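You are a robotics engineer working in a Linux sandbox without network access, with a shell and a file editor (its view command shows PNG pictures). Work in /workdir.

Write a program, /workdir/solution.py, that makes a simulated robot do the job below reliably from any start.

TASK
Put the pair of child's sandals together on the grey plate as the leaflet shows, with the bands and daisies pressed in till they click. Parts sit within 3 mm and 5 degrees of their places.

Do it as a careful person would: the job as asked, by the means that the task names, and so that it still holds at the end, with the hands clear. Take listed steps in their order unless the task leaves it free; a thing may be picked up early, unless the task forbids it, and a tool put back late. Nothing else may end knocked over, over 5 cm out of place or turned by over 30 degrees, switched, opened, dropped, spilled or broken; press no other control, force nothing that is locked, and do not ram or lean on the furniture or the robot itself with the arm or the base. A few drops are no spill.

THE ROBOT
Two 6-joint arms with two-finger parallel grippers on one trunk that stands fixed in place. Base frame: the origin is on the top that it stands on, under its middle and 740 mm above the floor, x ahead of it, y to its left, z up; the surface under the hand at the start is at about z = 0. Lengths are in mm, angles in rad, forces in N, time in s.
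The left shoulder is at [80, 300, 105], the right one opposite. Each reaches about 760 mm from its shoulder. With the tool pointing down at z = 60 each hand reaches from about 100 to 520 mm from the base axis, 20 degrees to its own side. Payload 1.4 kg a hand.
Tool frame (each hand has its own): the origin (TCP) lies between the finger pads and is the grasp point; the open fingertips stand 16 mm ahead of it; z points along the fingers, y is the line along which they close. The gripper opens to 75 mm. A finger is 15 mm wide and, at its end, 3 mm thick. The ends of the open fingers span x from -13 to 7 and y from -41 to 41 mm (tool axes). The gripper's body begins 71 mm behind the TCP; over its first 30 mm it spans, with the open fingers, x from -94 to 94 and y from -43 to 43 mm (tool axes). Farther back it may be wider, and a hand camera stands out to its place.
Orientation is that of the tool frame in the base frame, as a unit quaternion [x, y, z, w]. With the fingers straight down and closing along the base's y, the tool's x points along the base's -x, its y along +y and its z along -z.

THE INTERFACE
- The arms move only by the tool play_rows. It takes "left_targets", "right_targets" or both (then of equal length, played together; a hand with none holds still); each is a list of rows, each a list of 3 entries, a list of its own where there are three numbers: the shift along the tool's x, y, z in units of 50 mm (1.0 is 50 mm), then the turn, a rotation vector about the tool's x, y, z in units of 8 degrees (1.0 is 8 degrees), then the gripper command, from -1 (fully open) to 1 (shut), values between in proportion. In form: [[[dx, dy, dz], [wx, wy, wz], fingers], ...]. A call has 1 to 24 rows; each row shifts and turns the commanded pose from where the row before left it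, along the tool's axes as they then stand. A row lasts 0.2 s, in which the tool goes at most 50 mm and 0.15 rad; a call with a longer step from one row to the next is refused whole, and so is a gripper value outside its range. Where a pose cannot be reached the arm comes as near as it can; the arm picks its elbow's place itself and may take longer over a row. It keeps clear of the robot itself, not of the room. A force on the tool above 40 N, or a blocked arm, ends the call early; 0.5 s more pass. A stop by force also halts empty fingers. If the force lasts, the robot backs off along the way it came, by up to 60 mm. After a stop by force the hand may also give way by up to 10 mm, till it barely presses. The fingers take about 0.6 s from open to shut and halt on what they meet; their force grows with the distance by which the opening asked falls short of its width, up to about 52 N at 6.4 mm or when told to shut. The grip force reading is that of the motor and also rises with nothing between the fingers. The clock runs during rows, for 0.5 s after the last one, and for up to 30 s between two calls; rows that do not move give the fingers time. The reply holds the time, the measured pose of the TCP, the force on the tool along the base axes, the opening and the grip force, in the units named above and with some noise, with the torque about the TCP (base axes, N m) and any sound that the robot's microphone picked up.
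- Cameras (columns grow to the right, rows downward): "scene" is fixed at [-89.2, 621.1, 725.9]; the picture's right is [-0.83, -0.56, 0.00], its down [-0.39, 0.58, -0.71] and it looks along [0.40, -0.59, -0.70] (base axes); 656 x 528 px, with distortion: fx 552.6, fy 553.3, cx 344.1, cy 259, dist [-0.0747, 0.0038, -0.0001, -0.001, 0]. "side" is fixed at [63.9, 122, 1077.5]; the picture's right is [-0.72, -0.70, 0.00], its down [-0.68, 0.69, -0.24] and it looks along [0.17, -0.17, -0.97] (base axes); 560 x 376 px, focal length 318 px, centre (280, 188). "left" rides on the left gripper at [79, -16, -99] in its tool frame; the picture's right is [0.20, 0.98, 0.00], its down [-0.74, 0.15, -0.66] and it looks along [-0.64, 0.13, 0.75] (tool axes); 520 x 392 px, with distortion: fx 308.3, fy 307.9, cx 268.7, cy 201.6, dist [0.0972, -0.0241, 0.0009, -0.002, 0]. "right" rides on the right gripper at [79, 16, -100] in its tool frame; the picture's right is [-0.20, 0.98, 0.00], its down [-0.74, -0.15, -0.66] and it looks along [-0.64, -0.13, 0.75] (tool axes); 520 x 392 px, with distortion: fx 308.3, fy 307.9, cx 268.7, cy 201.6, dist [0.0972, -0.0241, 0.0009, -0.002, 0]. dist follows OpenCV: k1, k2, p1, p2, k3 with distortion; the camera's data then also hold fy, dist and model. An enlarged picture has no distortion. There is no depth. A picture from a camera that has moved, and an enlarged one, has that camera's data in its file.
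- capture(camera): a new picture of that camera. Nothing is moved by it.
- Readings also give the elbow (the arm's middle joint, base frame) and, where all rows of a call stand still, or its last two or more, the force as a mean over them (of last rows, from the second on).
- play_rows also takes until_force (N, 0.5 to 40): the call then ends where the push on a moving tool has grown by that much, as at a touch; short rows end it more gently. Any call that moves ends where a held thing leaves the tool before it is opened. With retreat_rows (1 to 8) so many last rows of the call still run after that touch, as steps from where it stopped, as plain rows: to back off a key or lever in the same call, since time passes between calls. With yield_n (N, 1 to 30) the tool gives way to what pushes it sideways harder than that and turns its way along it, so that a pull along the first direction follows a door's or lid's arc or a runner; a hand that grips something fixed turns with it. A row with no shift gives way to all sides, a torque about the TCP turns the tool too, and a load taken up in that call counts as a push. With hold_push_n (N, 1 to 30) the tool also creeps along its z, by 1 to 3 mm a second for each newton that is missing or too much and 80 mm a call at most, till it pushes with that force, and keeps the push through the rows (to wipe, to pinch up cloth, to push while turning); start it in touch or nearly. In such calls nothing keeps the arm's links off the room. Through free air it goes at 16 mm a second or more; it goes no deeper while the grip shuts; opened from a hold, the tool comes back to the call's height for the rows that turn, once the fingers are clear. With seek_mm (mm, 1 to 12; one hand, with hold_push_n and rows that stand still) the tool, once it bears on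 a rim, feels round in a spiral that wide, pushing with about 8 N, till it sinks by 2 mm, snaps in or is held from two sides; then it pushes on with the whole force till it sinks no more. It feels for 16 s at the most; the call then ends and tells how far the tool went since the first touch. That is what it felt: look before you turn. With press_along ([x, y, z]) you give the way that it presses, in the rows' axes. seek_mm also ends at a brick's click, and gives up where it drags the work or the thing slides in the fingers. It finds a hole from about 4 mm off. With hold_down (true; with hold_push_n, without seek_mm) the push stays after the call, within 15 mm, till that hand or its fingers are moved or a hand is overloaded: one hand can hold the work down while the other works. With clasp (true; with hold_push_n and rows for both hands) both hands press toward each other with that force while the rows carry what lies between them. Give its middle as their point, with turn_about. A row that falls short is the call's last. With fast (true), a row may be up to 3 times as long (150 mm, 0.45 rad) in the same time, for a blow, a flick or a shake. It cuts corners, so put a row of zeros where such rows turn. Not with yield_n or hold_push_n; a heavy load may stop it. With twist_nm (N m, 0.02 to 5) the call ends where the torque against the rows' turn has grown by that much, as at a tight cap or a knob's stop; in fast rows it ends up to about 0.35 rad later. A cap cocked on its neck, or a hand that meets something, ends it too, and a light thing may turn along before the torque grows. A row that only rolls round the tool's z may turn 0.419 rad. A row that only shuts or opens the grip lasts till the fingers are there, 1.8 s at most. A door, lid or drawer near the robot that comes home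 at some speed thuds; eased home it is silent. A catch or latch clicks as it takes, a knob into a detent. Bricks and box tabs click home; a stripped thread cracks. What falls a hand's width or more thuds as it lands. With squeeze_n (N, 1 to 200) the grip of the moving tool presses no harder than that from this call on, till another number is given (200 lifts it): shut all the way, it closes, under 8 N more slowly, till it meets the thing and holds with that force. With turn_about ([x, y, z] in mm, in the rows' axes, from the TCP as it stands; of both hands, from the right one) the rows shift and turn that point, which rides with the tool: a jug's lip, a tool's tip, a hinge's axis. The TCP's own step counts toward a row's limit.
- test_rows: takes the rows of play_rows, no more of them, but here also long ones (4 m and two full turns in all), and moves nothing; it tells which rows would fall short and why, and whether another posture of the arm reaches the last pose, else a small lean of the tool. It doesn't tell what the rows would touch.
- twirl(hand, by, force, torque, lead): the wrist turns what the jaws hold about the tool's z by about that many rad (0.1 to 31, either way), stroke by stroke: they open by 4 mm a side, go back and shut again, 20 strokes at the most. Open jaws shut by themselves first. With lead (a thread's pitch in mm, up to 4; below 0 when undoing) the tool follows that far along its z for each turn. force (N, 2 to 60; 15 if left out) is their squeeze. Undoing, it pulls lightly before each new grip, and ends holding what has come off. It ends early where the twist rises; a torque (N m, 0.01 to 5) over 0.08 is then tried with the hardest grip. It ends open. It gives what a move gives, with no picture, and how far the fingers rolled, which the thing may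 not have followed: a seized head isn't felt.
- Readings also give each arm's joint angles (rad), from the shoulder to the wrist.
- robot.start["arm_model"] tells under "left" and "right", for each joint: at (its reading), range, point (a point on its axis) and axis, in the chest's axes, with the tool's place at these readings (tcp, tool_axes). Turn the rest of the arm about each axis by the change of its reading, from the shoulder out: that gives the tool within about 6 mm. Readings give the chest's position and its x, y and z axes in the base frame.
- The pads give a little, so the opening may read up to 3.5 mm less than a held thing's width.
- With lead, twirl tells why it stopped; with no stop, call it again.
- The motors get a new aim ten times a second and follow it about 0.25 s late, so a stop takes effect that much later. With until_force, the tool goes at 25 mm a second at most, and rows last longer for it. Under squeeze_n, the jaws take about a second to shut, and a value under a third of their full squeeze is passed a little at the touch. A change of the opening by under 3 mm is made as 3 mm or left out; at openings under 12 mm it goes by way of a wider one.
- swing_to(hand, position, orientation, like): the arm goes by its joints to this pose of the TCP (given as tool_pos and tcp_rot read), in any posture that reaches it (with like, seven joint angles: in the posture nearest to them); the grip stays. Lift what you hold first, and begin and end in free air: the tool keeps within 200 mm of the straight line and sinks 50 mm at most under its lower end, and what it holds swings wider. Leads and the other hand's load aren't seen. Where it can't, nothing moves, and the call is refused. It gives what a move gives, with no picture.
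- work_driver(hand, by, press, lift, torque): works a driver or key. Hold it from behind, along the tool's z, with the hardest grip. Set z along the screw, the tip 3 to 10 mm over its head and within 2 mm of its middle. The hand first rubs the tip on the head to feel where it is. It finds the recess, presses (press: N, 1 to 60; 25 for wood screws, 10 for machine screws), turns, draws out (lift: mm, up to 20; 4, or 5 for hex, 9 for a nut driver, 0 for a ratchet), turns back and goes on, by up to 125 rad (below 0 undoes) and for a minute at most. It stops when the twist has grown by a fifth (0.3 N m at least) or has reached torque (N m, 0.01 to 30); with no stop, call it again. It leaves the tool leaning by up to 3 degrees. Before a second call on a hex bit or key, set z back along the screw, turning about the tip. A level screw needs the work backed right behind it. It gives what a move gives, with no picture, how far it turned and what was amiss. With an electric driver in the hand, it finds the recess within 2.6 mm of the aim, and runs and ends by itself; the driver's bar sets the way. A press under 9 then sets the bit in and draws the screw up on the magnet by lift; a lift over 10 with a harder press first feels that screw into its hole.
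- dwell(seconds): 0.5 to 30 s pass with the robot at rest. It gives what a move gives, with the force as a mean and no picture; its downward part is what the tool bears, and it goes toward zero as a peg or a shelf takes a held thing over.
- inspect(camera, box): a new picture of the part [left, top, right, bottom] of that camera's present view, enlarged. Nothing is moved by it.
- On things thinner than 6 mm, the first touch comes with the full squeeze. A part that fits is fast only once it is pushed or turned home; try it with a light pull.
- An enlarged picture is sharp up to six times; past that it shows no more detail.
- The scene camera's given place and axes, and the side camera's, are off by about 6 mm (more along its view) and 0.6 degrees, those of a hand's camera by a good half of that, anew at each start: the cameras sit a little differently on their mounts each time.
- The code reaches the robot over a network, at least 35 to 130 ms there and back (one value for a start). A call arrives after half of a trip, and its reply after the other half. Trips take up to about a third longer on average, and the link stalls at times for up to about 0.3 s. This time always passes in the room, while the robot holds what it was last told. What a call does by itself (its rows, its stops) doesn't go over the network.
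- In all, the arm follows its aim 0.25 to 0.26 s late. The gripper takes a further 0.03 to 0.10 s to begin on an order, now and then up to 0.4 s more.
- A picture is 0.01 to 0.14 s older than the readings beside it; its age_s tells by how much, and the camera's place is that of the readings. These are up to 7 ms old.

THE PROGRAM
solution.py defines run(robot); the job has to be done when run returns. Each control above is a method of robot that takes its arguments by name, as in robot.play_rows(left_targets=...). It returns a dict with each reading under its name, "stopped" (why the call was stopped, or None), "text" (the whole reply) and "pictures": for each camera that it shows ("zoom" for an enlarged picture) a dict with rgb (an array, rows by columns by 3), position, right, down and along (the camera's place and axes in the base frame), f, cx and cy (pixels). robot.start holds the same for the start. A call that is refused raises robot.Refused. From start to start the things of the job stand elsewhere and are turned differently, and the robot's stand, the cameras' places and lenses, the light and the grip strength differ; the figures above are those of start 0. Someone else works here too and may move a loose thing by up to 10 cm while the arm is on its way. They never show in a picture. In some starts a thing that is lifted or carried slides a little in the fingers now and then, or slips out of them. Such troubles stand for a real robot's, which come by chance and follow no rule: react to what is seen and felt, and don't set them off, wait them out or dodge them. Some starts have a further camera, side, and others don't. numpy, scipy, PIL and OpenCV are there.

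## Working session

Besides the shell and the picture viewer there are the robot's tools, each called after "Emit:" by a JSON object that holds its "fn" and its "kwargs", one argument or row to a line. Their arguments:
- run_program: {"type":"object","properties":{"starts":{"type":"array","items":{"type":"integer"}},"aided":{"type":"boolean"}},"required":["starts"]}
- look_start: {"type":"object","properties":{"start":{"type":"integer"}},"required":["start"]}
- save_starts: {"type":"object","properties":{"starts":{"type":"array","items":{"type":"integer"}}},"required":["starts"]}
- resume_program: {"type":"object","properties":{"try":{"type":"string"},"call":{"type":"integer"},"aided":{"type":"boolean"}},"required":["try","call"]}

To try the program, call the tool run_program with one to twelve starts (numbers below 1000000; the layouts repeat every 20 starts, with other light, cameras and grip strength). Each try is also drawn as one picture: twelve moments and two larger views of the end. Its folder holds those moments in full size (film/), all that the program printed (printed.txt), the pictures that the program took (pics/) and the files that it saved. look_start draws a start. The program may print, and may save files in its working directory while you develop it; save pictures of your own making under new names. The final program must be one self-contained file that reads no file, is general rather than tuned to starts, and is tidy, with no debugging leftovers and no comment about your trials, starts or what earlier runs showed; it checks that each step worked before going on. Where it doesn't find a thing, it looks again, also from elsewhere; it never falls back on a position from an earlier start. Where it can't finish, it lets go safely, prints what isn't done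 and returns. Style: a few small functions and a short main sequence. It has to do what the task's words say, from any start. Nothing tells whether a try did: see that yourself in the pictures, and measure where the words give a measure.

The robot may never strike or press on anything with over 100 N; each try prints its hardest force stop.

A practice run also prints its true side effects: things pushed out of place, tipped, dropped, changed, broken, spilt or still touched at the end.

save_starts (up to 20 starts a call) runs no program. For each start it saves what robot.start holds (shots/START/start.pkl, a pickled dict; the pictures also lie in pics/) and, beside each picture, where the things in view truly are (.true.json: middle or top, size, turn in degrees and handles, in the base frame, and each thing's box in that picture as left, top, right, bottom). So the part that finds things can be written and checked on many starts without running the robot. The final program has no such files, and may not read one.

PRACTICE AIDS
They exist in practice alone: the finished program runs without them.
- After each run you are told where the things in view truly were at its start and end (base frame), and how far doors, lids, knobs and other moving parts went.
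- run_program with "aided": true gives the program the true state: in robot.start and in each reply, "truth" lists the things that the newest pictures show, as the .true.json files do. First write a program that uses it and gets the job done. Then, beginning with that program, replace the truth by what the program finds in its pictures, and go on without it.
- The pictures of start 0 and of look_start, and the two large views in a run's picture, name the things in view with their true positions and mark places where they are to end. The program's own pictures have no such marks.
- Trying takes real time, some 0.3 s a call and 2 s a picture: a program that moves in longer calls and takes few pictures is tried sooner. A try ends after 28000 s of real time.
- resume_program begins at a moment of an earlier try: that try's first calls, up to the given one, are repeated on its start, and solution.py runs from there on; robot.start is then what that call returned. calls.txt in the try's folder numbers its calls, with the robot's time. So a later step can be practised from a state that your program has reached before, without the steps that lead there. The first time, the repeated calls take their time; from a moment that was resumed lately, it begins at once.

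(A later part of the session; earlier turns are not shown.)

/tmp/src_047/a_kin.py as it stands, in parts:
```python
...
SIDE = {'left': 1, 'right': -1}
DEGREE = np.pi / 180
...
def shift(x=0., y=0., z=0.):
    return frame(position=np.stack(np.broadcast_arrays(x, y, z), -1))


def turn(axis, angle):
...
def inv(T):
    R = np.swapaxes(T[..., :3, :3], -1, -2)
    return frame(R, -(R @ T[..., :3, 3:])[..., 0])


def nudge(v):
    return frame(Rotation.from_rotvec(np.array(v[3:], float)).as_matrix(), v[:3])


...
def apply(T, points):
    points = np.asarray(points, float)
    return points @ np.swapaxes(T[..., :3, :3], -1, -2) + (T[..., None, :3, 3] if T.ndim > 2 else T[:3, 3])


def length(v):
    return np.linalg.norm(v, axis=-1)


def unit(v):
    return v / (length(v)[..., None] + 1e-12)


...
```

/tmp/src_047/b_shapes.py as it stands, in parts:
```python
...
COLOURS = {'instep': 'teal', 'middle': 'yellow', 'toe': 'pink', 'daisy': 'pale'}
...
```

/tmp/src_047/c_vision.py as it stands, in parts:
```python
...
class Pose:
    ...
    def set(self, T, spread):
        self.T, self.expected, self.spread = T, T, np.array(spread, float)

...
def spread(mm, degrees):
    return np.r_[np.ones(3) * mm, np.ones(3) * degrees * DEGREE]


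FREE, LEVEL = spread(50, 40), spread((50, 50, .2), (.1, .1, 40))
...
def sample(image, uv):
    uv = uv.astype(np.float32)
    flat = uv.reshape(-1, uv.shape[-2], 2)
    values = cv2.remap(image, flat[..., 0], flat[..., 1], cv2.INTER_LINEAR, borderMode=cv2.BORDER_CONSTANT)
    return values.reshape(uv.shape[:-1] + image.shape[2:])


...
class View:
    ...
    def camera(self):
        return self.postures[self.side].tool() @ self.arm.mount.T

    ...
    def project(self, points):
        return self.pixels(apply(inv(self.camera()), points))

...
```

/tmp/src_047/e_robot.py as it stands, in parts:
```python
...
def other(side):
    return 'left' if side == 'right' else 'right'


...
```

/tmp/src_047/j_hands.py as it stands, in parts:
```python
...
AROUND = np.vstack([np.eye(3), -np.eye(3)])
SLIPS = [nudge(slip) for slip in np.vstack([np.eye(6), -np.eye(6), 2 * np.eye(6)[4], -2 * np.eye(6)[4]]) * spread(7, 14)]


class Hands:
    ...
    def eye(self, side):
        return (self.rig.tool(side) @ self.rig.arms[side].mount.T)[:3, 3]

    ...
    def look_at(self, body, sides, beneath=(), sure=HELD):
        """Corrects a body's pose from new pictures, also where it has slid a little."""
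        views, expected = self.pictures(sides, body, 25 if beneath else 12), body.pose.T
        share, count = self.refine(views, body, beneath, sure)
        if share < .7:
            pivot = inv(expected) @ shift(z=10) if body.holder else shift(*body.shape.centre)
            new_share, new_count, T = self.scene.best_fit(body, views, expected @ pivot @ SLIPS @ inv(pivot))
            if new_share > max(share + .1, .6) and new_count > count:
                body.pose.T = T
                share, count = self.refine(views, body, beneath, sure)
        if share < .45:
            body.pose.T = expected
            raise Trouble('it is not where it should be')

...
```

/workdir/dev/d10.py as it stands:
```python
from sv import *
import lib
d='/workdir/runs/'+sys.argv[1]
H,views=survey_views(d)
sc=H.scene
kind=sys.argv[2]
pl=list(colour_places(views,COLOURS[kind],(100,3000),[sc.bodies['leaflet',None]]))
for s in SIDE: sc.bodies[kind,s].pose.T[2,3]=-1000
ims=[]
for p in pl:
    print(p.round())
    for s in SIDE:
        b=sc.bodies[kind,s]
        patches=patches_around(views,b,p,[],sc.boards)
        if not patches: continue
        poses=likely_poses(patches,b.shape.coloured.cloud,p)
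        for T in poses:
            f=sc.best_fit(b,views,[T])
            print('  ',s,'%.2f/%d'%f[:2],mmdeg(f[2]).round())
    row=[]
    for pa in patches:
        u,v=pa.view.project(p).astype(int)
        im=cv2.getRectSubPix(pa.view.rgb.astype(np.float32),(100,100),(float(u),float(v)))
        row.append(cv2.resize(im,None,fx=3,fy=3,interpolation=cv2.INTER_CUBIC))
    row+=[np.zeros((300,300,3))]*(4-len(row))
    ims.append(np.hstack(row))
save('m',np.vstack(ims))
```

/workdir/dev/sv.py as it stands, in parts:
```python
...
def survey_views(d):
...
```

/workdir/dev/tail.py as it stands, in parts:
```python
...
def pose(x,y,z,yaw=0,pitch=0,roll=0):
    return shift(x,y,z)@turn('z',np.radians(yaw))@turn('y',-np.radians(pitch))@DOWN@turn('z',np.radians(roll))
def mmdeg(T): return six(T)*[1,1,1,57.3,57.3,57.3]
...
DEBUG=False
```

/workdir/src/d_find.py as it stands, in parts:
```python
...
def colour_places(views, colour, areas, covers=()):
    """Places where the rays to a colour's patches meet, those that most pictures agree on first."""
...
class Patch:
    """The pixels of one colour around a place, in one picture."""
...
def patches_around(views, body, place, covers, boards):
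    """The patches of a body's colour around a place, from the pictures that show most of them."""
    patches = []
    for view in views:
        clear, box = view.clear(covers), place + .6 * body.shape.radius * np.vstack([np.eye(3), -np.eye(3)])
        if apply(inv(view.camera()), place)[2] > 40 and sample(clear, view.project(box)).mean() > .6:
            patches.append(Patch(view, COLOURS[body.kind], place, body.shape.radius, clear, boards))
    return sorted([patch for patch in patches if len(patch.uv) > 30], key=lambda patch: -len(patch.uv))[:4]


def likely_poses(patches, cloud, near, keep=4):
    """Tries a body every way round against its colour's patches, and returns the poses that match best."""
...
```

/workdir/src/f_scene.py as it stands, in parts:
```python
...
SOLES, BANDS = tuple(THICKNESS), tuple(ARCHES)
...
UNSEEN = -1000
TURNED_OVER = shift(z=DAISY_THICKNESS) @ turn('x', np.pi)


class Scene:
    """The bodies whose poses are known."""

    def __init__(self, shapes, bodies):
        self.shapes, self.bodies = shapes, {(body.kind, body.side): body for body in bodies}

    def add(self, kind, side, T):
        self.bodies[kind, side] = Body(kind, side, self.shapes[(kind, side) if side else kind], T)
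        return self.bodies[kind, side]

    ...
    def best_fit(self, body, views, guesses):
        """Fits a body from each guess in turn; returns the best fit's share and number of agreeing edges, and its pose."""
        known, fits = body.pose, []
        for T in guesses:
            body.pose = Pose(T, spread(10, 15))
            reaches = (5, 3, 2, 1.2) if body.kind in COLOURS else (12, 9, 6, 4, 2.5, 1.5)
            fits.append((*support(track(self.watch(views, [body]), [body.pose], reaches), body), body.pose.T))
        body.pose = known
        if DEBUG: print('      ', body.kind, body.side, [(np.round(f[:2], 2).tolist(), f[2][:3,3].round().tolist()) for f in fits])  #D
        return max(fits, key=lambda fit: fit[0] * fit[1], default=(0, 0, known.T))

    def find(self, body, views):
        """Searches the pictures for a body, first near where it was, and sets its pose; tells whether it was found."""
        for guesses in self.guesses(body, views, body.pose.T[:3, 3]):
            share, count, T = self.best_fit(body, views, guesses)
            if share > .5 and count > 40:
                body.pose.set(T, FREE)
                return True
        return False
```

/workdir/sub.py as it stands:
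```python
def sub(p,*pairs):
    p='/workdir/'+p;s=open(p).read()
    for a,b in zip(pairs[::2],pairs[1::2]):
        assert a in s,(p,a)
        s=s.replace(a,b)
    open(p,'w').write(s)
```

View /workdir/pics/m.png

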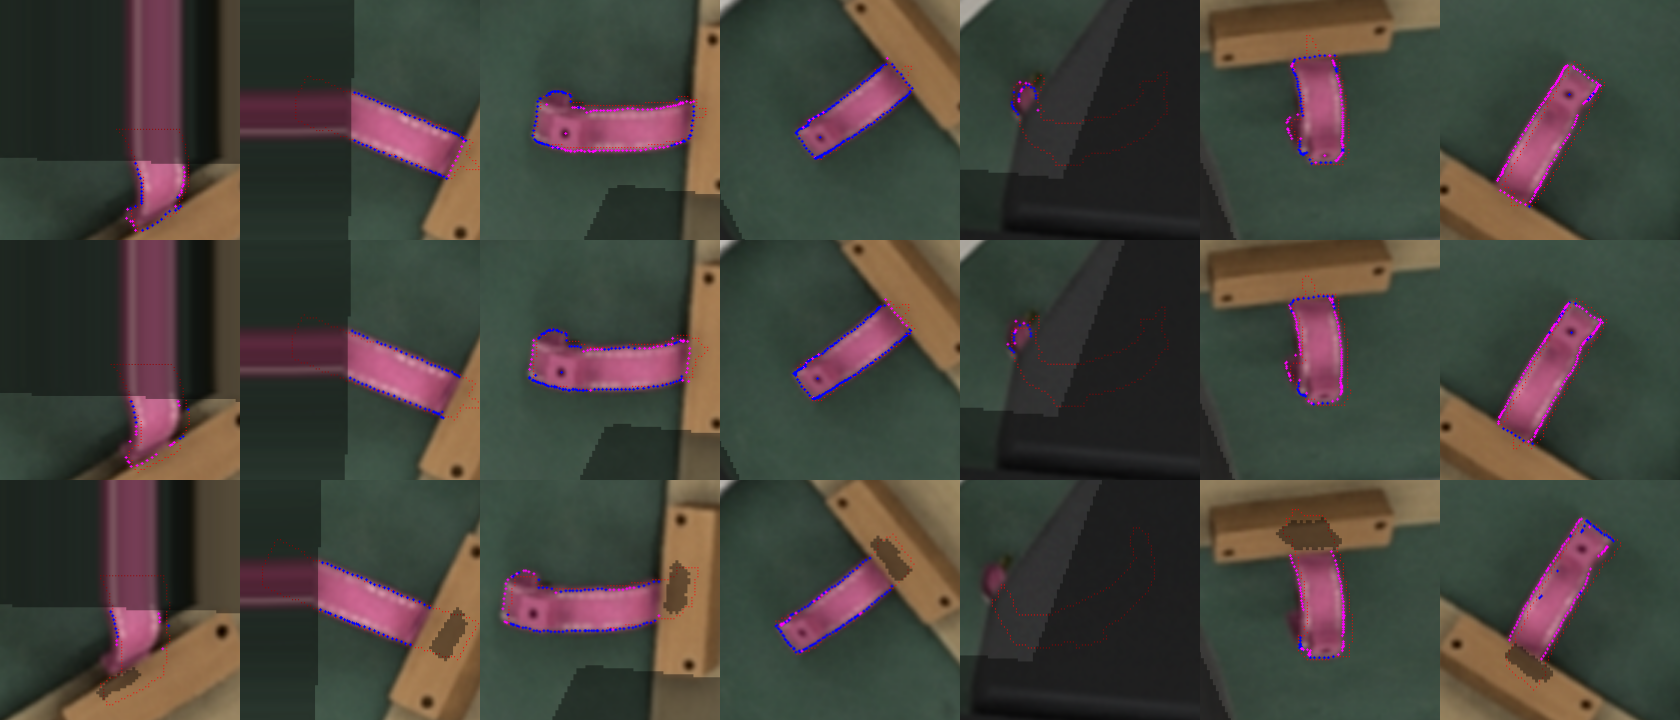

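```bash
cd /workdir; cp /tmp/src_047/*.py src/; python - <<'E'
from sub import sub
sub('dev/d10.py',"p,[],sc.boards)","p,[])")
sub('src/f_scene.py','''    def find(self, body, views):
        """Searches the pictures for a body, first near where it was, and sets its pose; tells whether it was found."""
        for guesses in self.guesses(body, views, body.pose.T[:3, 3]):
            share, count, T = self.best_fit(body, views, guesses)
            if share > .5 and count > 40:
                body.pose.set(T, FREE)
                return True
        return False
''','''    def fit_near(self, body, views, T):
        """The best fit from poses a little off a given one."""
        pivot = inv(T) @ shift(z=10) if body.holder else shift(*body.shape.centre)
        return self.best_fit(body, views, T @ pivot @ SLIPS @ inv(pivot))

    def mirrored_fit(self, band, views, T):
        """How well the other sandal's toe band, which is skewed the other way, fits at a toe band's pose."""
        own, band.shape = band.shape, self.shapes[band.kind, other(band.side)]
        fit = self.best_fit(band, views, [T @ turn('z', SIDE[band.side] * 15 * DEGREE)])
        band.shape = own
        return fit

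    def find(self, body, views):
        """Searches the pictures for a body, first near where it was, and sets its pose; tells whether it was found.

        If not, it is left out of sight under the place that was most like it."""
        doubtful = [(0, 0, body.pose.T)]
        for guesses in self.guesses(body, views, body.pose.T[:3, 3]):
            fit = self.best_fit(body, views, guesses)
            if body.kind in BANDS and .25 < fit[0] < .65:
                fit = max(fit, self.fit_near(body, views, fit[2]), key=merit)
            if body.kind == 'toe' and DEBUG is None: print('   mirror', body.side, np.round(fit[:2], 2), np.round(self.mirrored_fit(body, views, fit[2])[:2], 2), fit[2][:3, 3].round())  #D
            if body.kind == 'toe' and merit(self.mirrored_fit(body, views, fit[2])) > 1.05 * merit(fit):
                continue
            if fit[0] > .5 and fit[1] > 40:
                body.pose.set(fit[2], FREE)
                return True
            doubtful.append(fit)
        body.pose.set(shift(*max(doubtful, key=merit)[2][:2, 3], UNSEEN), FREE)
        return False
''','''        return max(fits, key=lambda fit: fit[0] * fit[1], default=(0, 0, known.T))''','''        return max(fits, key=merit, default=(0, 0, known.T))''',
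'''turn('x', np.pi)

''','''turn('x', np.pi)
SLIPS = [nudge(slip) for slip in np.vstack([np.eye(6), -np.eye(6), 2 * np.eye(6)[4], -2 * np.eye(6)[4]]) * spread(7, 14)]


def merit(fit):
    share, count, _ = fit
    return share * count

''')
sub('src/j_hands.py','''SLIPS = [nudge(slip) for slip in np.vstack([np.eye(6), -np.eye(6), 2 * np.eye(6)[4], -2 * np.eye(6)[4]]) * spread(7, 14)]
''','','''            pivot = inv(expected) @ shift(z=10) if body.holder else shift(*body.shape.centre)
            new_share, new_count, T = self.scene.best_fit(body, views, expected @ pivot @ SLIPS @ inv(pivot))
''','''            new_share, new_count, T = self.scene.fit_near(body, views, expected)
''')
E
cat > dev/d12.py <<'E'
from sv import *
import lib
lib.DEBUG=None
for pat in sys.argv[2:]:
  for d in sorted(glob.glob('/workdir/runs/'+pat)):
    try: H,views=survey_views(d)
    except Exception as e: print(d[-11:],e);continue
    sc=H.scene;print(d[-11:],flush=True)
    for kind in sys.argv[1].split(','):
        old={s:sc.bodies.pop((kind,s)) for s in SIDE}
        for s in SIDE:
            b=sc.add(kind,s,sc.bodies['board',s].pose.T@shift(170,0,UNSEEN));ok=sc.find(b,views)
            dist=cKDTree(apply(old[s].pose.T,b.shape.cloud)).query(apply(b.pose.T,b.shape.cloud))[0].max()
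            if not ok or dist>2: print('      CHANGED',kind,s,ok,round(dist,1),mmdeg(b.pose.T).round(),mmdeg(old[s].pose.T).round(),flush=True)
E
cd dev; (timeout 560 python d12.py toe '047_*' > /tmp/a.txt 2>&1 &  timeout 560 python d12.py toe '044_*' '041_*' > /tmp/b.txt 2>&1; wait); cat /tmp/a.txt /tmp/b.txt
```

```text
047_start52
   mirror left [   0.79 1179.  ] [   0.73 1082.  ] [491. 217.  21.]
   mirror right [  0.86 775.  ] [  0.81 728.  ] [ 493. -368.   21.]
047_start53
   mirror left [   0.81 1083.  ] [  0.75 997.  ] [459. 309.  12.]
      CHANGED toe left True 2.7 [459. 309.  12.   1. -22.  -8.] [460. 311.  12.   2. -23.  -7.]
   mirror right [  0.63 829.  ] [  0.59 765.  ] [ 500. -178.    9.]
047_start54
   mirror left [  0.78 819.  ] [  0.72 753.  ] [479. 345.  28.]
   mirror right [  0.69 965.  ] [  0.61 868.  ] [ 424. -281.   21.]
      CHANGED toe right True 2.4 [ 424. -281.   21.    0.    1.  178.] [ 423. -280.   22.   -0.   -0.   -2.]
047_start55
   mirror left [  0.67 651.  ] [  0.61 599.  ] [504. 404.  23.]
      CHANGED toe left True 2.7 [504. 404.  23.   1.  -1.  -0.] [506. 406.  22.  -0.  -0. 180.]
   mirror right [   0.64 1118.  ] [   0.62 1098.  ] [ 472. -143.   17.]
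047_start56
   mirror left [  0.75 908.  ] [  0.65 798.  ] [479. 352.   8.]
      CHANGED toe left True 2.5 [ 479.  352.    8. -129.  -20. -122.] [477. 352.   9. -14.  93.   3.]
   mirror right [   0.77 1278.  ] [   0.72 1194.  ] [ 471. -244.   16.]
      CHANGED toe right True 3.5 [ 471. -244.   16.  -15.  -46.  -22.] [ 472. -241.   17.  -15.  -49.  -21.]
047_start57
   mirror left [  0.51 456.  ] [  0.39 354.  ] [525. 419.  10.]
      CHANGED toe left True 4.3 [525. 419.  10. -30.  86.  24.] [526. 418.   9. -32.  87.  19.]
   mirror right [   0.71 1101.  ] [  0.6 909. ] [ 433. -200.   18.]
047_start58
   mirror left [   0.7 1230. ] [   0.61 1098.  ] [453. -55.   7.]
      CHANGED toe left True 2.7 [453. -55.   7.  -2.  93.  -9.] [451. -55.   9.  -2.  92. -10.]
   mirror right [  0.72 984.  ] [  0.71 971.  ] [ 449. -354.   20.]
      CHANGED toe right True 3.7 [ 449. -354.   20.    1.    2.    3.] [ 448. -352.   22.   -0.   -0.    2.]
047_start59
   mirror left [  0.74 965.  ] [  0.67 860.  ] [514. 430.   8.]
   mirror right [   0.85 1301.  ] [   0.77 1191.  ] [ 458. -163.   22.]
047_start65
   mirror left [   0.69 1036.  ] [  0.6 931. ] [528. 194.  10.]
      CHANGED toe left True 2.1 [528. 194.  10.  -7.  91.  -5.] [530. 196.  10.  -7.  92.  -5.]
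   mirror right [  0.69 679.  ] [  0.6 556. ] [ 440. -409.   16.]
      CHANGED toe right True 3.0 [ 440. -409.   16.   41.   73.  -47.] [ 441. -409.   14.   43.   72.  -45.]
047_start66
   mirror left [  0.76 970.  ] [  0.73 899.  ] [486. 304.  22.]
   mirror right [  0.75 867.  ] [  0.68 803.  ] [ 496. -291.   22.]
      CHANGED toe right True 2.3 [ 496. -291.   22.   -0.   -1.    0.] [ 495. -292.   22.    1.   -0. -180.]
047_start69
   mirror left [  0.7 842. ] [  0.6 733. ] [482. 339.   8.]
   mirror right [   0.67 1024.  ] [  0.64 976.  ] [ 436. -268.   23.]
047_start70
   mirror left [  0.35 421.  ] [  0.35 432.  ] [522. 221.  60.]
   mirror left [ 0.26 82.  ] [ 0.27 85.  ] [484. 642.  45.]
   mirror left [  0.71 701.  ] [  0.76 760.  ] [ 497. -359.   21.]
   mirror left [  0.7 708. ] [  0.78 771.  ] [ 497. -359.   21.]
      CHANGED toe left False 1174.9 [  522.   221. -1000.     0.     0.     0.] [ 495. -359.   22.   -2.   -0.  168.]
   mirror right [  0.77 785.  ] [  0.7 704. ] [ 497. -359.   21.]
      CHANGED toe right True 1005.0 [ 497. -359.   21.    1.   -0. -178.] [ 486. -354. -984.    0.    0.    3.]
044_start40
   mirror left [  0.66 985.  ] [  0.62 915.  ] [573. 272.   9.]
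      CHANGED toe left True 2.1 [ 573.  272.    9. -106.  -47. -105.] [ 574.  272.    9. -106.  -46. -107.]
   mirror right [  0.72 931.  ] [  0.64 824.  ] [ 567. -308.   10.]
      CHANGED toe right True 2.2 [ 567. -308.   10.  -12.  -90.    0.] [ 568. -308.    9.  -12.  -89.    0.]
044_start41
   mirror left [   0.74 1164.  ] [   0.67 1008.  ] [523. 286.   8.]
   mirror right [   0.81 1291.  ] [   0.78 1212.  ] [ 462. -259.   23.]
044_start42
   mirror left [  0.7 984. ] [  0.65 911.  ] [431. 304.  22.]
   mirror right [  0.62 871.  ] [  0.52 741.  ] [ 445. -264.   21.]
      CHANGED toe right True 2.2 [ 445. -264.   21.   -1.   -1.   -1.] [ 444. -264.   22.    0.   -1.   -1.]
044_start43
   mirror left [  0.82 898.  ] [  0.7 756. ] [497. 350.  15.]
      CHANGED toe left True 2.8 [497. 350.  15. -34.  31.  99.] [498. 350.  13. -30. -33. -75.]
   mirror right [   0.8 1241. ] [   0.75 1162.  ] [ 493. -206.   21.]
044_start44
   mirror left [   0.7 1065. ] [   0.66 1007.  ] [450. 259.  22.]
   mirror right [  0.49 697.  ] [  0.45 636.  ] [ 425. -319.   12.]
      CHANGED toe right False 1020.8 [  425.  -319. -1000.     0.     0.     0.] [ 423. -321.   17.    7.  -93.   18.]
044_start45
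   mirror left [  0.6 841. ] [  0.54 773.  ] [530. 196.  10.]
      CHANGED toe left True 2.3 [530. 196.  10. 128.  11. 123.] [530. 195.   9.  -7.  92.  -5.]
   mirror right [  0.65 635.  ] [  0.6 562. ] [ 443. -409.   15.]
      CHANGED toe right True 2.7 [ 443. -409.   15.   44.   74.  -45.] [ 441. -409.   14.   42.   71.  -46.]
044_start46
   mirror left [  0.78 986.  ] [  0.72 919.  ] [486. 305.  23.]
      CHANGED toe left True 2.2 [486. 305.  23.  -1.   1.   1.] [487. 306.  22.  -0.   0.   2.]
   mirror right [   0.8 1026. ] [  0.75 969.  ] [ 496. -291.   22.]
      CHANGED toe right True 2.0 [ 496. -291.   22.    1.    0. -179.] [ 495. -292.   22.   -0.   -1.    0.]
044_start47
   mirror left [  0.71 573.  ] [  0.64 513.  ] [570. 369.   7.]
      CHANGED toe left True 2.9 [570. 369.   7.  93. -38.  93.] [570. 368.   9.  97. -41.  89.]
   mirror right [   0.82 1197.  ] [   0.73 1079.  ] [ 484. -214.   22.]
044_start48
   mirror left [   0.74 1228.  ] [   0.66 1095.  ] [525. 254.   8.]
      CHANGED toe left True 2.0 [525. 254.   8. -90.  49.  81.] [526. 254.   9. -46. -84. -56.]
   mirror right [  0.63 841.  ] [  0.58 774.  ] [ 460. -311.   21.]
      CHANGED toe right True 3.2 [ 460. -311.   21.   -2.    2.    1.] [ 459. -310.   22.    0.    1. -180.]
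044_start49
   mirror left [  0.73 825.  ] [  0.66 759.  ] [480. 337.  10.]
      CHANGED toe left True 2.2 [480. 337.  10. 128.   8. 117.] [481. 338.   9.  -5.  92.  -7.]
   mirror right [  0.7 979. ] [  0.67 938.  ] [ 434. -266.   24.]
      CHANGED toe right True 2.9 [ 434. -266.   24.    0.   -1.    3.] [ 436. -267.   22.    0.   -1.    3.]
044_start50
   mirror left [  0.65 836.  ] [  0.63 810.  ] [539. 223.  17.]
      CHANGED toe left True 3.0 [539. 223.  17.   4.   8.  86.] [541. 222.  16.   7.   5.  86.]
   mirror right [  0.69 644.  ] [  0.6 559. ] [ 494. -357.   25.]
      CHANGED toe right True 3.3 [ 494. -357.   25.    0.   -1. -177.] [ 495. -359.   22.   -0.   -1.    3.]
044_start51
   mirror left [  0.69 933.  ] [  0.66 894.  ] [439. 313.  21.]
   mirror right [  0.59 910.  ] [  0.55 831.  ] [ 420. -303.   17.]
      CHANGED toe right True 2.4 [ 420. -303.   17.   59.  -80.   68.] [ 420. -301.   17.   80.   60.  -70.]
041_start10
   mirror left [  0.74 966.  ] [  0.74 961.  ] [540. 224.  16.]
      CHANGED toe left True 3.3 [540. 224.  16.  -4.   9. -92.] [541. 222.  17.   7.   6.  86.]
   mirror right [  0.83 809.  ] [  0.78 765.  ] [ 496. -360.   21.]
      CHANGED toe right True 2.0 [ 496. -360.   21.    0.   -2.    3.] [ 495. -359.   22.   -0.   -1.    3.]
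041_start14
   mirror left [  0.74 677.  ] [  0.69 655.  ] [480. 344.  29.]
      CHANGED toe left True 2.8 [480. 344.  29. 147.  -1.  -3.] [ 479.  344.   28.   -1. -172.   53.]
   mirror right [   0.75 1079.  ] [   0.69 1008.  ] [ 423. -281.   21.]
041_start15
   mirror left [  0.77 774.  ] [  0.69 702.  ] [507. 407.  21.]
      CHANGED toe left True 3.3 [507. 407.  21.  -1.  -1.  -1.] [505. 406.  22.  -0.  -0. 180.]
   mirror right [   0.74 1352.  ] [   0.65 1164.  ] [ 474. -144.   16.]
      CHANGED toe right True 2.8 [ 474. -144.   16.  -22.  -90.  -11.] [ 472. -143.   16.  -22.  -89.  -10.]
041_start16
   mirror left [  0.76 935.  ] [  0.67 841.  ] [476. 352.   9.]
   mirror right [   0.77 1369.  ] [   0.72 1274.  ] [ 472. -240.   17.]
041_start18
   mirror left [   0.74 1276.  ] [   0.68 1173.  ] [452. -55.   8.]
      CHANGED toe left True 2.5 [452. -55.   8. 123.   5. 117.] [452. -54.   9. 124.   3. 118.]
   mirror right [   0.83 1091.  ] [   0.75 1008.  ] [ 448. -352.   21.]
041_start19
   mirror left [  0.71 836.  ] [  0.63 735.  ] [513. 430.   8.]
   mirror right [   0.78 1155.  ] [   0.73 1096.  ] [ 457. -164.   23.]
/041_start5
   mirror left [   0.67 1012.  ] [  0.61 929.  ] [531. 196.   9.]
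      CHANGED toe left True 2.1 [531. 196.   9. 129.  11. 121.] [530. 196.   9.  -7.  91.  -5.]
   mirror right [  0.67 687.  ] [  0.64 628.  ] [ 441. -408.   16.]
      CHANGED toe right True 4.2 [ 441. -408.   16.   41.   75.  -47.] [ 441. -409.   14.   82.  -48.  101.]
```

```bash
cd /workdir; cat > dev/d13.py <<'E'
from sv import *
import lib
def patches_all(views, body, place, covers):
    patches = []
    for view in views:
        clear, box = view.clear(covers), place + .6 * body.shape.radius * np.vstack([np.eye(3), -np.eye(3)])
        if apply(inv(view.camera()), place)[2] > 40 and sample(clear, view.project(box)).mean() > .6:
            patches.append(Patch(view, COLOURS[body.kind], place, body.shape.radius, clear))
    return sorted([patch for patch in patches if len(patch.uv) > 30], key=lambda patch: -len(patch.uv))
for run,side in (('047_start70','left'),('044_start44','right'),('047_start57','left')):
    H,views=survey_views('/workdir/runs/'+run)
    sc=H.scene
    b=sc.bodies['toe',side];p0=b.pose.T[:3,3].copy() if run!='047_start70' else np.array([540,222,20])
    for s in SIDE: sc.bodies['toe',s].pose.T[2,3]=-1000
    p=min(colour_places(views,'pink',(100,3000),[sc.bodies['leaflet',None]]),key=lambda q:length(q-p0))
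    P=patches_all(views,b,p,[]);print(run,p.round(),[(len(x.uv),unit(x.camera[:3,3]-p).round(1).tolist()) for x in P])
    for n in (4,7):
        t=time.time();poses=likely_poses(P[:n],b.shape.coloured.cloud,p,12);print(n,time.time()-t)
        for T in poses:
            f=sc.best_fit(b,views,[T]);print('  ','%.2f/%d'%f[:2],mmdeg(f[2]).round(),apply(f[2],b.shape.cloud)[:,2].min().round())
E
cd dev; python d13.py
```

```text
047_start70 [526. 222.  33.] [(786, [-0.5, -0.3, 0.8]), (715, [-0.6, 0.4, 0.7]), (631, [-0.5, -0.1, 0.8]), (585, [-0.6, -0.1, 0.8]), (522, [-0.9, 0.2, 0.5]), (512, [-0.8, -0.2, 0.5]), (506, [-0.5, -0.5, 0.7]), (500, [-0.6, -0.1, 0.8])]
4 0.7977190017700195
   0.30/396 [ 525.  221.   53. -137.  113.   -3.] 24.0
   0.33/406 [ 523.  222.   54. -109. -134.   10.] 23.0
   0.26/373 [539. 221.  28.  63. -53. -87.] -6.0
   0.31/401 [525. 220.  54. 113. 134.  14.] 23.0
   0.25/341 [539. 219.  28.  59. -57. -86.] -5.0
   0.23/327 [540. 219.  27. -48. -46.  69.] -5.0
   0.31/402 [526. 220.  54. 112. 131.  20.] 24.0
   0.25/348 [539. 214.  26. -57. -39.  61.] -6.0
   0.31/399 [526. 222.  54. 109. 130.  13.] 24.0
   0.26/360 [540. 219.  28.  63. -58. -93.] -6.0
   0.31/385 [ 526.  222.   54. -128.  106.  -21.] 24.0
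   0.27/380 [539. 221.  29.  65. -54. -84.] -5.0
7 1.206326961517334
   0.65/801 [540. 224.  17.   6.   5.  88.] 2.0
   0.63/772 [540. 223.  17.   2.   7.  88.] 2.0
   0.43/568 [538. 223.  18.  -3.  -3.  88.] 4.0
   0.51/640 [539. 222.  18.  -4.  -2. -93.] 5.0
   0.46/595 [538. 222.  18.  -0.  -5. -93.] 5.0
   0.53/678 [539. 226.  16.  12.   0.  88.] 1.0
   0.40/550 [537. 223.  18.  11.  -9. -93.] -0.0
   0.53/685 [540. 223.  18.   0.   0. -94.] 6.0
   0.38/525 [538. 223.  18.  -5. -10.  86.] 1.0
   0.44/559 [539. 221.  18.  -6.   4.  87.] 6.0
   0.41/541 [538. 221.  18.  -8.  -0.  87.] 4.0
   0.39/521 [537. 220.  19. -15.  -4.  85.] 1.0
044_start44 [ 409. -325.   16.] [(678, [-0.3, -0.0, 0.9]), (670, [-0.1, -0.3, 0.9]), (655, [-0.3, -0.2, 0.9]), (552, [0.1, -0.3, 1.0]), (542, [-0.4, 0.3, 0.9]), (487, [-0.3, 0.4, 0.9]), (377, [-0.2, 0.7, 0.7])]
4 0.6279711723327637
   0.49/674 [ 425. -319.   17.  122.   13. -111.] 7.0
   0.50/687 [ 425. -319.   14.   10.  -89.   17.] 4.0
   0.44/594 [ 425. -319.   20.  127.   22. -109.] 6.0
   0.50/682 [ 425. -320.   16.  117.   14. -114.] 6.0
   0.48/666 [ 425. -319.   18.    9.  -96.   17.] 7.0
   0.48/642 [ 424. -319.   14.   13.  -87.   17.] 3.0
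   0.49/681 [ 424. -319.   16.    8.  -91.   18.] 7.0
   0.44/586 [ 424. -319.   15.  115.   24. -119.] 2.0
   0.39/502 [ 425. -321.   22.  147.   25.  -90.] 2.0
   0.44/606 [ 424. -319.   14.   12.  -87.   14.] 2.0
   0.45/624 [ 425. -319.   21.    5. -102.   19.] 8.0
   0.40/537 [ 424. -319.   15.  120.   27. -120.] -0.0
7 1.0237321853637695
   0.50/694 [ 425. -319.   15.    9.  -90.   17.] 5.0
   0.52/706 [ 425. -319.   15.  118.   11. -113.] 6.0
   0.50/681 [ 424. -319.   14.   10.  -88.   18.] 5.0
   0.48/669 [ 424. -319.   16.    8.  -91.   18.] 6.0
   0.49/674 [ 425. -320.   14.  114.   12. -115.] 6.0
   0.49/685 [ 424. -319.   16.    9.  -91.   17.] 6.0
   0.48/661 [ 424. -319.   15.  116.   10. -115.] 6.0
   0.49/662 [ 424. -319.   14.  115.   13. -118.] 4.0
   0.46/632 [ 425. -319.   17.    8.  -98.   18.] 6.0
   0.46/641 [ 425. -320.   17.  124.   12. -105.] 6.0
   0.36/469 [ 423. -320.   21.  148.   14.  -87.] 1.0
   0.44/561 [ 423. -320.   14.   11.  -77.   20.] 4.0
047_start57 [521. 440.  17.] [(855, [-0.6, -0.1, 0.8]), (433, [-0.4, 0.0, 0.9]), (376, [-0.1, 0.0, 1.0]), (155, [-0.4, -0.7, 0.5])]
4 0.6999588012695312
   0.50/439 [525. 419.  13. -34.  96.  19.] 0.0
   0.50/438 [525. 419.  12. -33.  95.  20.] 0.0
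   0.50/436 [525. 419.  12. -33.  97.  21.] -1.0
   0.48/436 [525. 419.  13. -36.  96.  15.] -0.0
   0.49/432 [525. 419.  13. -37.  96.  18.] 1.0
   0.47/416 [525. 419.  12. -36.  96.  23.] -1.0
   0.48/437 [524. 419.  13. -37.  95.  14.] -1.0
   0.45/403 [524. 419.  12. -35.  92.  14.] 0.0
   0.53/473 [525. 418.  10. -29.  85.  24.] -0.0
   0.47/400 [ 525.  419.   14. -124.  -46.  -95.] -0.0
   0.45/383 [ 525.  419.   14. -122.  -43.  -94.] -1.0
   0.40/334 [ 526.  420.   13. -117.  -50.  -89.] -2.0
7 0.5953624248504639
   0.50/439 [525. 419.  13. -34.  96.  19.] 0.0
   0.50/438 [525. 419.  12. -33.  95.  20.] 0.0
   0.50/436 [525. 419.  12. -33.  97.  21.] -1.0
   0.48/436 [525. 419.  13. -36.  96.  15.] -0.0
   0.49/432 [525. 419.  13. -37.  96.  18.] 1.0
   0.47/416 [525. 419.  12. -36.  96.  23.] -1.0
   0.48/437 [524. 419.  13. -37.  95.  14.] -1.0
   0.45/403 [524. 419.  12. -35.  92.  14.] 0.0
   0.53/473 [525. 418.  10. -29.  85.  24.] -0.0
   0.47/400 [ 525.  419.   14. -124.  -46.  -95.] -0.0
   0.45/383 [ 525.  419.   14. -122.  -43.  -94.] -1.0
   0.40/334 [ 526.  420.   13. -117.  -50.  -89.] -2.0
```

```bash
cd /workdir; python - <<'E'
from sub import sub
sub('src/d_find.py','-len(patch.uv))[:4]','-len(patch.uv))[:8]')
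sub('dev/d12.py','lib.DEBUG=None','','dist>2','dist>5')
sub('src/f_scene.py','''            if body.kind == 'toe' and DEBUG is None: print('   mirror', body.side, np.round(fit[:2], 2), np.round(self.mirrored_fit(body, views, fit[2])[:2], 2), fit[2][:3, 3].round())  #D
''','')
E
cd dev; (timeout 570 python d12.py instep,middle,toe,daisy '047_*' '041_start1[56]' > /tmp/a.txt 2>&1 &  timeout 570 python d12.py instep,middle,toe,daisy '044_*' '041_start1[04]' > /tmp/b.txt 2>&1; wait); cat /tmp/a.txt /tmp/b.txt
```

```text
047_start52
047_start53
047_start54
047_start55
047_start56
047_start57
047_start58
047_start59
047_start65
047_start66
047_start69
047_start70
      CHANGED toe left True 563.9 [540. 224.  17.   6.   5.  87.] [ 495. -359.   22.   -2.   -0.  168.]
      CHANGED toe right True 1004.9 [ 497. -359.   21.   -0.   -0.    3.] [ 486. -354. -984.    0.    0.    3.]
041_start15
      CHANGED instep left True 5.3 [ 519.  561.   13.   94.    8. -104.] [517. 558.  17.   6. -83.  43.]
      CHANGED middle right True 5.1 [ 485.  -62.   20.    1.   -3. -180.] [483. -60.  22.  -0.   0.   1.]
041_start16
044_start40
044_start41
044_start42
044_start43
044_start44
044_start45
      CHANGED middle right True 6.1 [ 442. -260.   22.   -0.   -1.    0.] [ 445. -261.   19.   -9.   -1.   -3.]
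044_start46
044_start47
044_start48
      CHANGED instep right True 5.3 [ 465. -453.   11.  -36.   67.   70.] [ 462. -452.   14.  -34.   67.   71.]
044_start49
044_start50
044_start51
      CHANGED instep left True 5.4 [444. 446.  13. -36.  93.  35.] [ 444.  444.   10. -102.  -44.  -99.]
```

```bash
cd /workdir; for s in 55 65 69; do echo "== $s"; grep -n -B4 -A3 "TROUBLE" runs/047_start$s/printed.txt | cut -c1-190; done
```

```text
== 55
381-[846]  refine 144 toe 0.93/100 [1.6, -0.5, -2.1, 0.1, -0.3, -1.1]
382-[849]  refine 145 toe 0.91/84 [-1.6, 1.7, 0.5, 0.1, 0.7, 0.1]
383-[850] closed in [  2.56 -10.33  13.84  -1.58  -0.97  -0.72] stopped in row 2 (right hand): the force on the tool changed by as much as was asked; the commanded pose now lies on the row's
384-[852] grip right width 0.0 for 3.15 force 13.7
385:[855] TROUBLE the fingers missed it None
386-[859] way right 2
387-[866] pick toe right right [ -2.18 -16.82  18.9 ] 3.15 tilt 23.0 at [ 474. -143.   16.  -23.  -87.  -11.] skew [0. 0. 0.] cost 0.55
388-[870]  refine 146 toe 0.95/101 [1.1, 0.8, -0.6, 0.1, -1.9, 0.2]
389-[873]  refine 147 toe 0.91/87 [-1.0, 1.2, 0.7, -0.5, -0.3, 0.0]
390-[874] closed in [  2.42 -10.3   13.7   -0.25  -0.31  -0.37] stopped in row 3 (right hand): the force on the tool changed by as much as was asked; the commanded pose now lies on the row's
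391-[876] grip right width 0.0 for 3.15 force 8.0
392:[879] TROUBLE the fingers missed it None
393-[890] pick toe right right [ -2.18 -16.82  18.9 ] 3.15 tilt 9.0 at [ 474. -143.   15. -117.   31.  119.] skew [0. 0. 0.] cost 0.55
394-[894]  refine 148 toe 0.93/155 [-0.9, -0.2, 0.3, -0.1, -0.3, 0.1]
395-[897]  refine 149 toe 0.95/143 [0.2, -0.3, 0.2, -0.1, -0.3, -0.3]
--
450-[1009]    miss [ 2.   2.   2.4  1.  -1.4  0.7] 3.0
451-[1009] pick daisy left left [0. 0. 3.] 23.0 tilt 2.0 at [391. 165.  65.   1.  -1.  -5.] skew [0. 0. 0.] cost 0.0
452-[1012] way left 2
453-[1014]  refine 172 daisy 0.15/15 [2.6, 0.2, -1.8, -0.7, -1.0, 1.1]
454:[1017] TROUBLE it is not where it should be None
455-[1027] pick daisy left left [0. 0. 3.] 23.0 tilt 37.0 at [ 531.  149.    3.   12.   -5. -112.] skew [ 0.    0.   12.61] cost 0.5
456-[1031] pick daisy left left [0. 0. 3.] 23.0 tilt 14.0 at [ 531.  149.    8. -101.  148.    1.] skew [0. 0. 0.] cost 2.0
457-[1034] way left 2
== 65
44-[178]  refine 17 cork 0.97/96 [-1.8, 0.1, 0.0, 0.1, 0.1, 0.1]
45-[181]  refine 18 cork 0.97/96 [0.1, -0.9, -0.4, -0.0, -0.1, -0.2]
46-[183] closed in [-0.47  0.11 -0.43  0.    0.11  0.29] None
47-[185] grip left width 56.4 for 55.7 force 13.9
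48:[186] TROUBLE stopped in row 4 (left hand): the held thing left the tool; the commanded pose is now the measured one None
49-[201] pick cork left left [-46.   2.   3.] 55.7 tilt 0.0 at [255. 208.  14.   0.  -0.   3.] skew [0. 0. 0.] cost 0.23
50-[205]  refine 19 cork 0.98/128 [-1.4, -0.8, 1.7, 0.1, 0.3, -0.4]
51-[208]  refine 20 cork 0.97/96 [-0.1, -0.0, -0.1, -0.0, 0.0, -0.0]
--
405-[940]    miss [ 0.6 -0.5  0.3  0.2  0.3 -0.1] 0.7
406-== checkpoint 939 (13, 'daisy', 'right') t=1016
407-[940] pick daisy right right [0. 0. 3.] 23.0 tilt 1.0 at [ 387. -295.   13.   -0.   -1.  -23.] skew [0. 0. 0.] cost 0.0
408-[945]  refine 150 daisy 0.06/4 [-0.7, 3.2, -2.1, 0.2, 0.3, 0.6]
409:[948] TROUBLE it is not where it should be None
410-[958] pick daisy right right [0. 0. 3.] 23.0 tilt 7.0 at [ 294. -314.   13.   35.    3. -135.] skew [0. 0. 0.] cost 0.3
411-[964]  refine 151 daisy 0.98/130 [-2.0, -0.0, 0.4, -1.0, 1.7, -0.5]
412-[967]  refine 152 daisy 0.98/136 [-0.3, 0.4, 0.0, -0.2, 0.1, -0.2]
== 69
25-[140] closed in [ 0.47 -0.95  0.95 -0.01 -0.02  0.04] None
26-[142] grip left width 49.9 for 55.7 force 9.9
27-[145]  refine 11 tread 0.94/82 [1.3, 1.7, -3.8, 2.0, -5.1, -1.7]
28-[146] way left 2
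29:[146] TROUBLE stopped in row 20 (left hand): the held thing left the tool; the commanded pose is now the measured one None
30-[162] pick tread right right [-34.   -3.2   0.7] 55.7 tilt 2.0 at [241. -27.  11.   0.   2. -26.] skew [0. 0. 0.] cost 0.17
31-[166]  refine 12 tread 0.97/104 [0.4, 0.4, 1.3, 0.3, -0.1, 0.1]
32-[169]  refine 13 tread 0.97/106 [-0.7, 0.5, -0.4, -0.0, -0.0, 0.1]
```

```bash
cd /workdir; sed -n 372,384p runs/047_start55/printed.txt | cut -c1-260; sed -n 425,500p runs/047_start55/printed.txt | cut -c1-200; grep -n "^ *84[5-9]\|^ *85[01]" runs/047_start55/calls.txt | cut -c1-300
```

```text
[831]  refine 141 toe 0.97/153 [-0.1, -0.1, -0.3, -0.5, 0.2, -0.4] | footbed 0.91/45 [-0.2, 0.8, 0.6, 0.0, 0.2, -0.3] | instep 0.42/2  | middle 0.90/104 
[834]  refine 142 toe 0.97/144 [0.4, 0.2, -0.0, 0.0, -0.1, 0.1] | footbed 0.86/51 [0.4, 0.4, 0.3, -0.1, -0.0, 0.1] | instep 0.38/3  | middle 0.95/114 
[836] over [ 0.32  1.76 -1.56  0.01  0.24 -0.01] [-4.4, 2.0, -0.6]
[837] HEARD snap
[837] press left [ 0.3  -0.18  1.  ] 6.9 20 stopped in row 12 snap [-0.66  0.57 -2.33 -0.06 -0.94 -0.27] [-4.1, 1.4, 2.7]
[840]  refine 143 toe 0.97/148 [-0.4, 1.2, -1.8, -0.2, 0.3, 0.2] | footbed 0.91/47 [0.1, 0.5, -0.1, -0.1, 0.2, 0.4] | instep 0.45/2  | middle 0.91/104 
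[840]    miss [-0.2 -1.  -1.3 -0.9  0.3 -0.2] 1.3
== checkpoint 839 (11, 'toe', 'right') t=891
[840] pick toe right right [ 2.18 16.82 18.9 ] 3.15 tilt 23.0 at [ 473. -143.   17. -119.   29.  119.] skew [0. 0. 0.] cost 0.55
[846]  refine 144 toe 0.93/100 [1.6, -0.5, -2.1, 0.1, -0.3, -1.1]
[849]  refine 145 toe 0.91/84 [-1.6, 1.7, 0.5, 0.1, 0.7, 0.1]
[850] closed in [  2.56 -10.33  13.84  -1.58  -0.97  -0.72] stopped in row 2 (right hand): the force on the tool changed by as much as was asked; the commanded pose now lies on the row's line, as far along as the tool got
[852] grip right width 0.0 for 3.15 force 13.7
[970]  refine 161 toe 0.95/134 [0.0, 0.0, -0.6, -0.1, 0.0, 0.1] | footbed 0.97/84 [-0.2, 0.2, -0.2, 0.1, 0.2, 0.0] | instep 0.50/3  | middle 0.87/116 
[972] over [ 0.03 -0.17  0.48 -0.03  0.03  0.04] [0.1, 0.3, 1.4]
[973] HEARD snap
[973] press left [ 0.31 -0.3   1.  ] 6.6 20 stopped in row 14 snap [ 0.14  0.44 -1.3  -0.87 -1.11  0.19] [-3.7, 3.8, 1.9]
[976]  refine 162 toe 0.94/141 [-0.2, 0.1, -1.2, -0.0, 0.0, 0.1] | footbed 0.95/53 [0.0, 0.5, 0.4, 0.1, -0.0, 0.1] | instep 0.50/0  | middle 0.91/115 
[976]    miss [ 0.2 -1.2 -1.  -0.8 -0.7 -0.3] 1.5
== checkpoint 975 (12, 'daisy', 'left') t=1064
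[976] pick daisy left left [0. 0. 3.] 23.0 tilt 5.0 at [465. 357.  16. -13.  39. -30.] skew [0. 0. 0.] cost 0.0
[981]  refine 163 daisy 0.78/84 [0.7, 0.6, 0.3, -0.2, -0.1, -0.8]
[984]  refine 164 daisy 0.70/75 [-0.1, -1.2, -0.5, -0.2, -0.1, -0.2]
[986] closed in [-0.24  0.54  0.7  -0.11  0.09 -0.01] None
[988] grip left width 23.0 for 23.0 force 26.0
[991]  refine 165 daisy 0.70/41 [1.1, -0.5, -0.1, -3.6, 6.3, 2.8]
[991]  refine 166 daisy 0.75/57 [0.2, -0.2, -0.2, 1.4, 0.2, 1.5]
[994]  refine 167 daisy 0.50/0 [0.1, 0.2, 0.3, 0.1, -0.0, 0.0] | footbed 0.50/0 [-0.5, -1.4, -0.8, -0.2, 0.0, 0.9] | instep 0.50/0  | middle 0.52/9  | toe 0.90/35 
[994]    miss [-0.7 -0.2 30.4  0.4  0.8 -1.5] 0.8
[997]  refine 168 daisy 0.50/0 [0.0, 0.1, 0.1, 0.0, -0.0, 0.0] | footbed 0.50/0 [-1.2, 0.1, -0.4, -0.1, -0.1, -0.7] | instep 0.50/0  | middle 0.59/30  | toe 0.76/41 
[997]    miss [ 1.1  1.6 14.4  0.2  0.5  0.6] 2.0
[1000]  refine 169 daisy 0.50/0 [-0.2, -0.1, -0.2, -0.0, 0.1, -0.0] | footbed 0.55/3 [0.6, 0.3, 0.0, 0.0, -0.2, -0.2] | instep 0.50/0  | middle 0.69/41  | toe 0.84/64 
[1000]    miss [ 0.3  0.4  9.9 -0.   0.2  0.4] 0.5
[1004] in None None
[1004]    miss [ 2.7  1.8  2.   1.  -1.3  0.5] 3.4
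[1005]  refine 170 daisy 0.50/0 [0.2, -0.1, 0.4, -0.0, -0.1, 0.0] | footbed 0.60/6 [0.7, 1.0, -0.7, -0.1, 0.2, 0.0] | instep 0.50/0  | middle 0.68/46  | toe 0.83/79 
[1005]    miss [ 2.1  0.5  3.3  1.1 -1.6  0.5] 2.3
[1009]  refine 171 daisy 0.50/0 [0.0, 0.0, 0.0, -0.0, 0.0, -0.0] | footbed 0.67/3 [0.1, -1.1, 0.5, 0.1, -0.2, -0.2] | instep 0.86/15  | middle 0.65/41  | toe 0.82/63 
[1009]    miss [ 2.   2.   2.4  1.  -1.4  0.7] 3.0
[1009] pick daisy left left [0. 0. 3.] 23.0 tilt 2.0 at [391. 165.  65.   1.  -1.  -5.] skew [0. 0. 0.] cost 0.0
[1012] way left 2
[1014]  refine 172 daisy 0.15/15 [2.6, 0.2, -1.8, -0.7, -1.0, 1.1]
[1017] TROUBLE it is not where it should be None
[1027] pick daisy left left [0. 0. 3.] 23.0 tilt 37.0 at [ 531.  149.    3.   12.   -5. -112.] skew [ 0.    0.   12.61] cost 0.5
[1031] pick daisy left left [0. 0. 3.] 23.0 tilt 14.0 at [ 531.  149.    8. -101.  148.    1.] skew [0. 0. 0.] cost 2.0
[1034] way left 2
[1036]  refine 173 daisy 0.93/88 [1.4, 0.9, 1.6, -0.3, 1.0, 0.1]
[1039]  refine 174 daisy 0.93/85 [-0.3, -1.2, 0.3, 0.7, 0.6, -0.1]
[1041]   closing [-1.66 -0.87  1.31 -0.28  0.17 -0.1 ]
[1042] closed in [-2.27 -0.78  0.47 -0.22  0.63 -0.09] stopped in row 1 (left hand): the force on the tool changed by as much as was asked; the commanded pose now lies on the row's line, as far along 
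[1044] grip left width 22.8 for 23.0 force 26.1
[1047]  refine 175 daisy 0.93/59 [0.3, -0.4, 1.4, 0.7, 0.3, -0.2]
[1047] put down [154. 196.   8. -20. 178.  -1.]
[1049] way left 2
[1065] pick daisy left left [0. 0. 3.] 23.0 tilt 6.0 at [153. 194.   3.  -3.   5.  15.] skew [0. 0. 0.] cost 0.0
[1071] pick daisy left right [0. 0. 3.] 23.0 tilt 17.0 at [ 153.  192.   10. -177.  -19.   -2.] skew [0. 0. 0.] cost 0.0
[1076] way right 2
[1078]  refine 176 daisy 0.96/98 [1.3, 1.2, -1.4, -1.6, 0.8, 0.0]
[1081]  refine 177 daisy 0.96/99 [0.7, 0.1, -0.2, 0.0, 0.0, 0.1]
[1083] closed in [-0.   -0.42  0.9  -0.   -0.09 -0.4 ] None
[1085] grip right width 22.8 for 23.0 force 25.9
[1088]  refine 178 daisy 0.85/63 [1.3, 1.4, -0.8, -0.6, -2.5, 0.3]
[1088] hand over [0. 0. 3.] 23.0 [339. -94. 189. -74.  75.  66.]
[1090] way right 2
[1095]  refine 179 daisy 0.77/108 [0.0, 0.4, -0.2, -0.1, -0.4, -0.4]
[1099]  refine 180 daisy 0.77/113 [-0.1, -0.4, 0.0, -0.2, -0.3, 0.1]
[1101] closed in [ 0.5   0.18  0.2  -0.18 -0.22  0.13] None
[1103] grip left width 23.0 for 23.0 force 25.9
[1108]  refine 181 daisy 0.63/86 [0.2, -0.8, 0.5, 0.7, 0.5, 0.8]
[1117]  refine 182 daisy 0.86/136 [-0.9, -1.6, 0.4, 0.7, 1.5, 0.5] | footbed 0.96/72 [0.4, -0.7, 0.7, 0.1, -0.1, -0.0] | instep 0.50/0  | middle 0.94/148  | toe 0.95/187 
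[1117]    miss [-0.4  3.2 30.   0.1 -1.2  0.8] 3.2
[1121]  refine 183 daisy 0.87/126 [-0.3, -1.1, 0.3, -0.3, -0.0, 0.2] | footbed 0.97/81 [-0.3, -0.9, -0.0, -0.1, 0.2, -0.0] | instep 0.45/2  | middle 0.98/179  | toe 0.95/177 
[1121]    miss [ 0.1  0.9 15.7  0.3 -0.1  0.4] 0.9
[1125]  refine 184 daisy 0.86/126 [0.2, -0.4, 0.1, 0.2, 0.1, -0.0] | footbed 0.95/88 [-0.4, -0.1, -0.0, -0.1, 0.1, 0.1] | instep 0.43/0  | middle 0.99/197  | toe 0.89/136 
[1125]    miss [ 0.4 -0.1  9.5 -0.4 -0.1  0.1] 0.4
[1128] in stopped in row 3  None
[1128]    miss [ 0.4  0.8  0.9  0.8  0.3 -0.1] 1.0
[1130]  refine 185 daisy 0.85/117 [0.3, 0.4, 0.2, -0.4, -0.1, 0.2] | footbed 0.80/79 [-0.0, -0.2, 0.0, -0.1, 0.0, -0.2] | instep 0.50/0  | middle 0.98/211  | toe 0.90/114 
[1130]    miss [ 0.3 -0.   1.2  1.   0.4  0.3] 0.3
[1135]  refine 186 daisy 0.96/243 [-0.2, 0.1, 0.4, 1.4, 0.2, 0.6] | footbed 0.82/87 [-0.2, 0.4, 0.1, 0.0, -0.1, 0.1] | instep 0.50/0  | middle 0.99/204  | toe 0.90/151 
[1135]    miss [ 0.1  0.3  1.3 -0.3 -0.   0.8] 0.3
[1142]  refine 187 daisy 0.97/125 [0.2, 1.0, 0.1, -0.7, 0.1, -0.4] | footbed 0.93/37 [-0.1, 1.4, 0.7, 0.0, 0.1, -0.2] | instep 0.50/0  | middle 0.93/81  | toe 0.93/36 
[1145]  refine 188 daisy 0.96/117 [0.1, 0.1, 0.4, -0.2, -0.1, -0.1] | footbed 0.93/38 [0.2, -0.5, -0.2, -0.0, 0.0, 0.0] | instep 0.50/0  | middle 0.93/81  | toe 0.93/37 
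[1147] over [ 0.56 -0.35 -0.33  0.02 -0.08 -0.03] [1.0, 0.2, 1.5]
[1148] HEARD snap
[1148] press left [ 0.27 -0.2   1.  ] 0.0 20 stopped in row 14 snap [ 0.09  1.63 -2.97 -0.36 -1.29  0.21] [-3.9, 0.8, 2.5]
[1151]  refine 189 daisy 0.97/126 [0.4, 1.2, -0.7, 0.0, 0.0, 0.1] | footbed 0.91/37 [0.4, 0.7, 0.2, 0.1, 0.0, 0.1] | instep 0.50/0  | middle 0.95/84  | toe 0.93/37 
[1151]    miss [ 0.2 -0.7  0.6  0.6  0.1  0.6] 0.6
== checkpoint 1150 (13, 'daisy', 'right') t=1293
845:845 905.2 s play_rows
846:846 905.2 s inspect
847:847 906.8 s play_rows
848:848 907.5 s play_rows
849:849 907.6 s inspect
850:850 909.1 s play_rows
851:851 910.4 s play_rows
```

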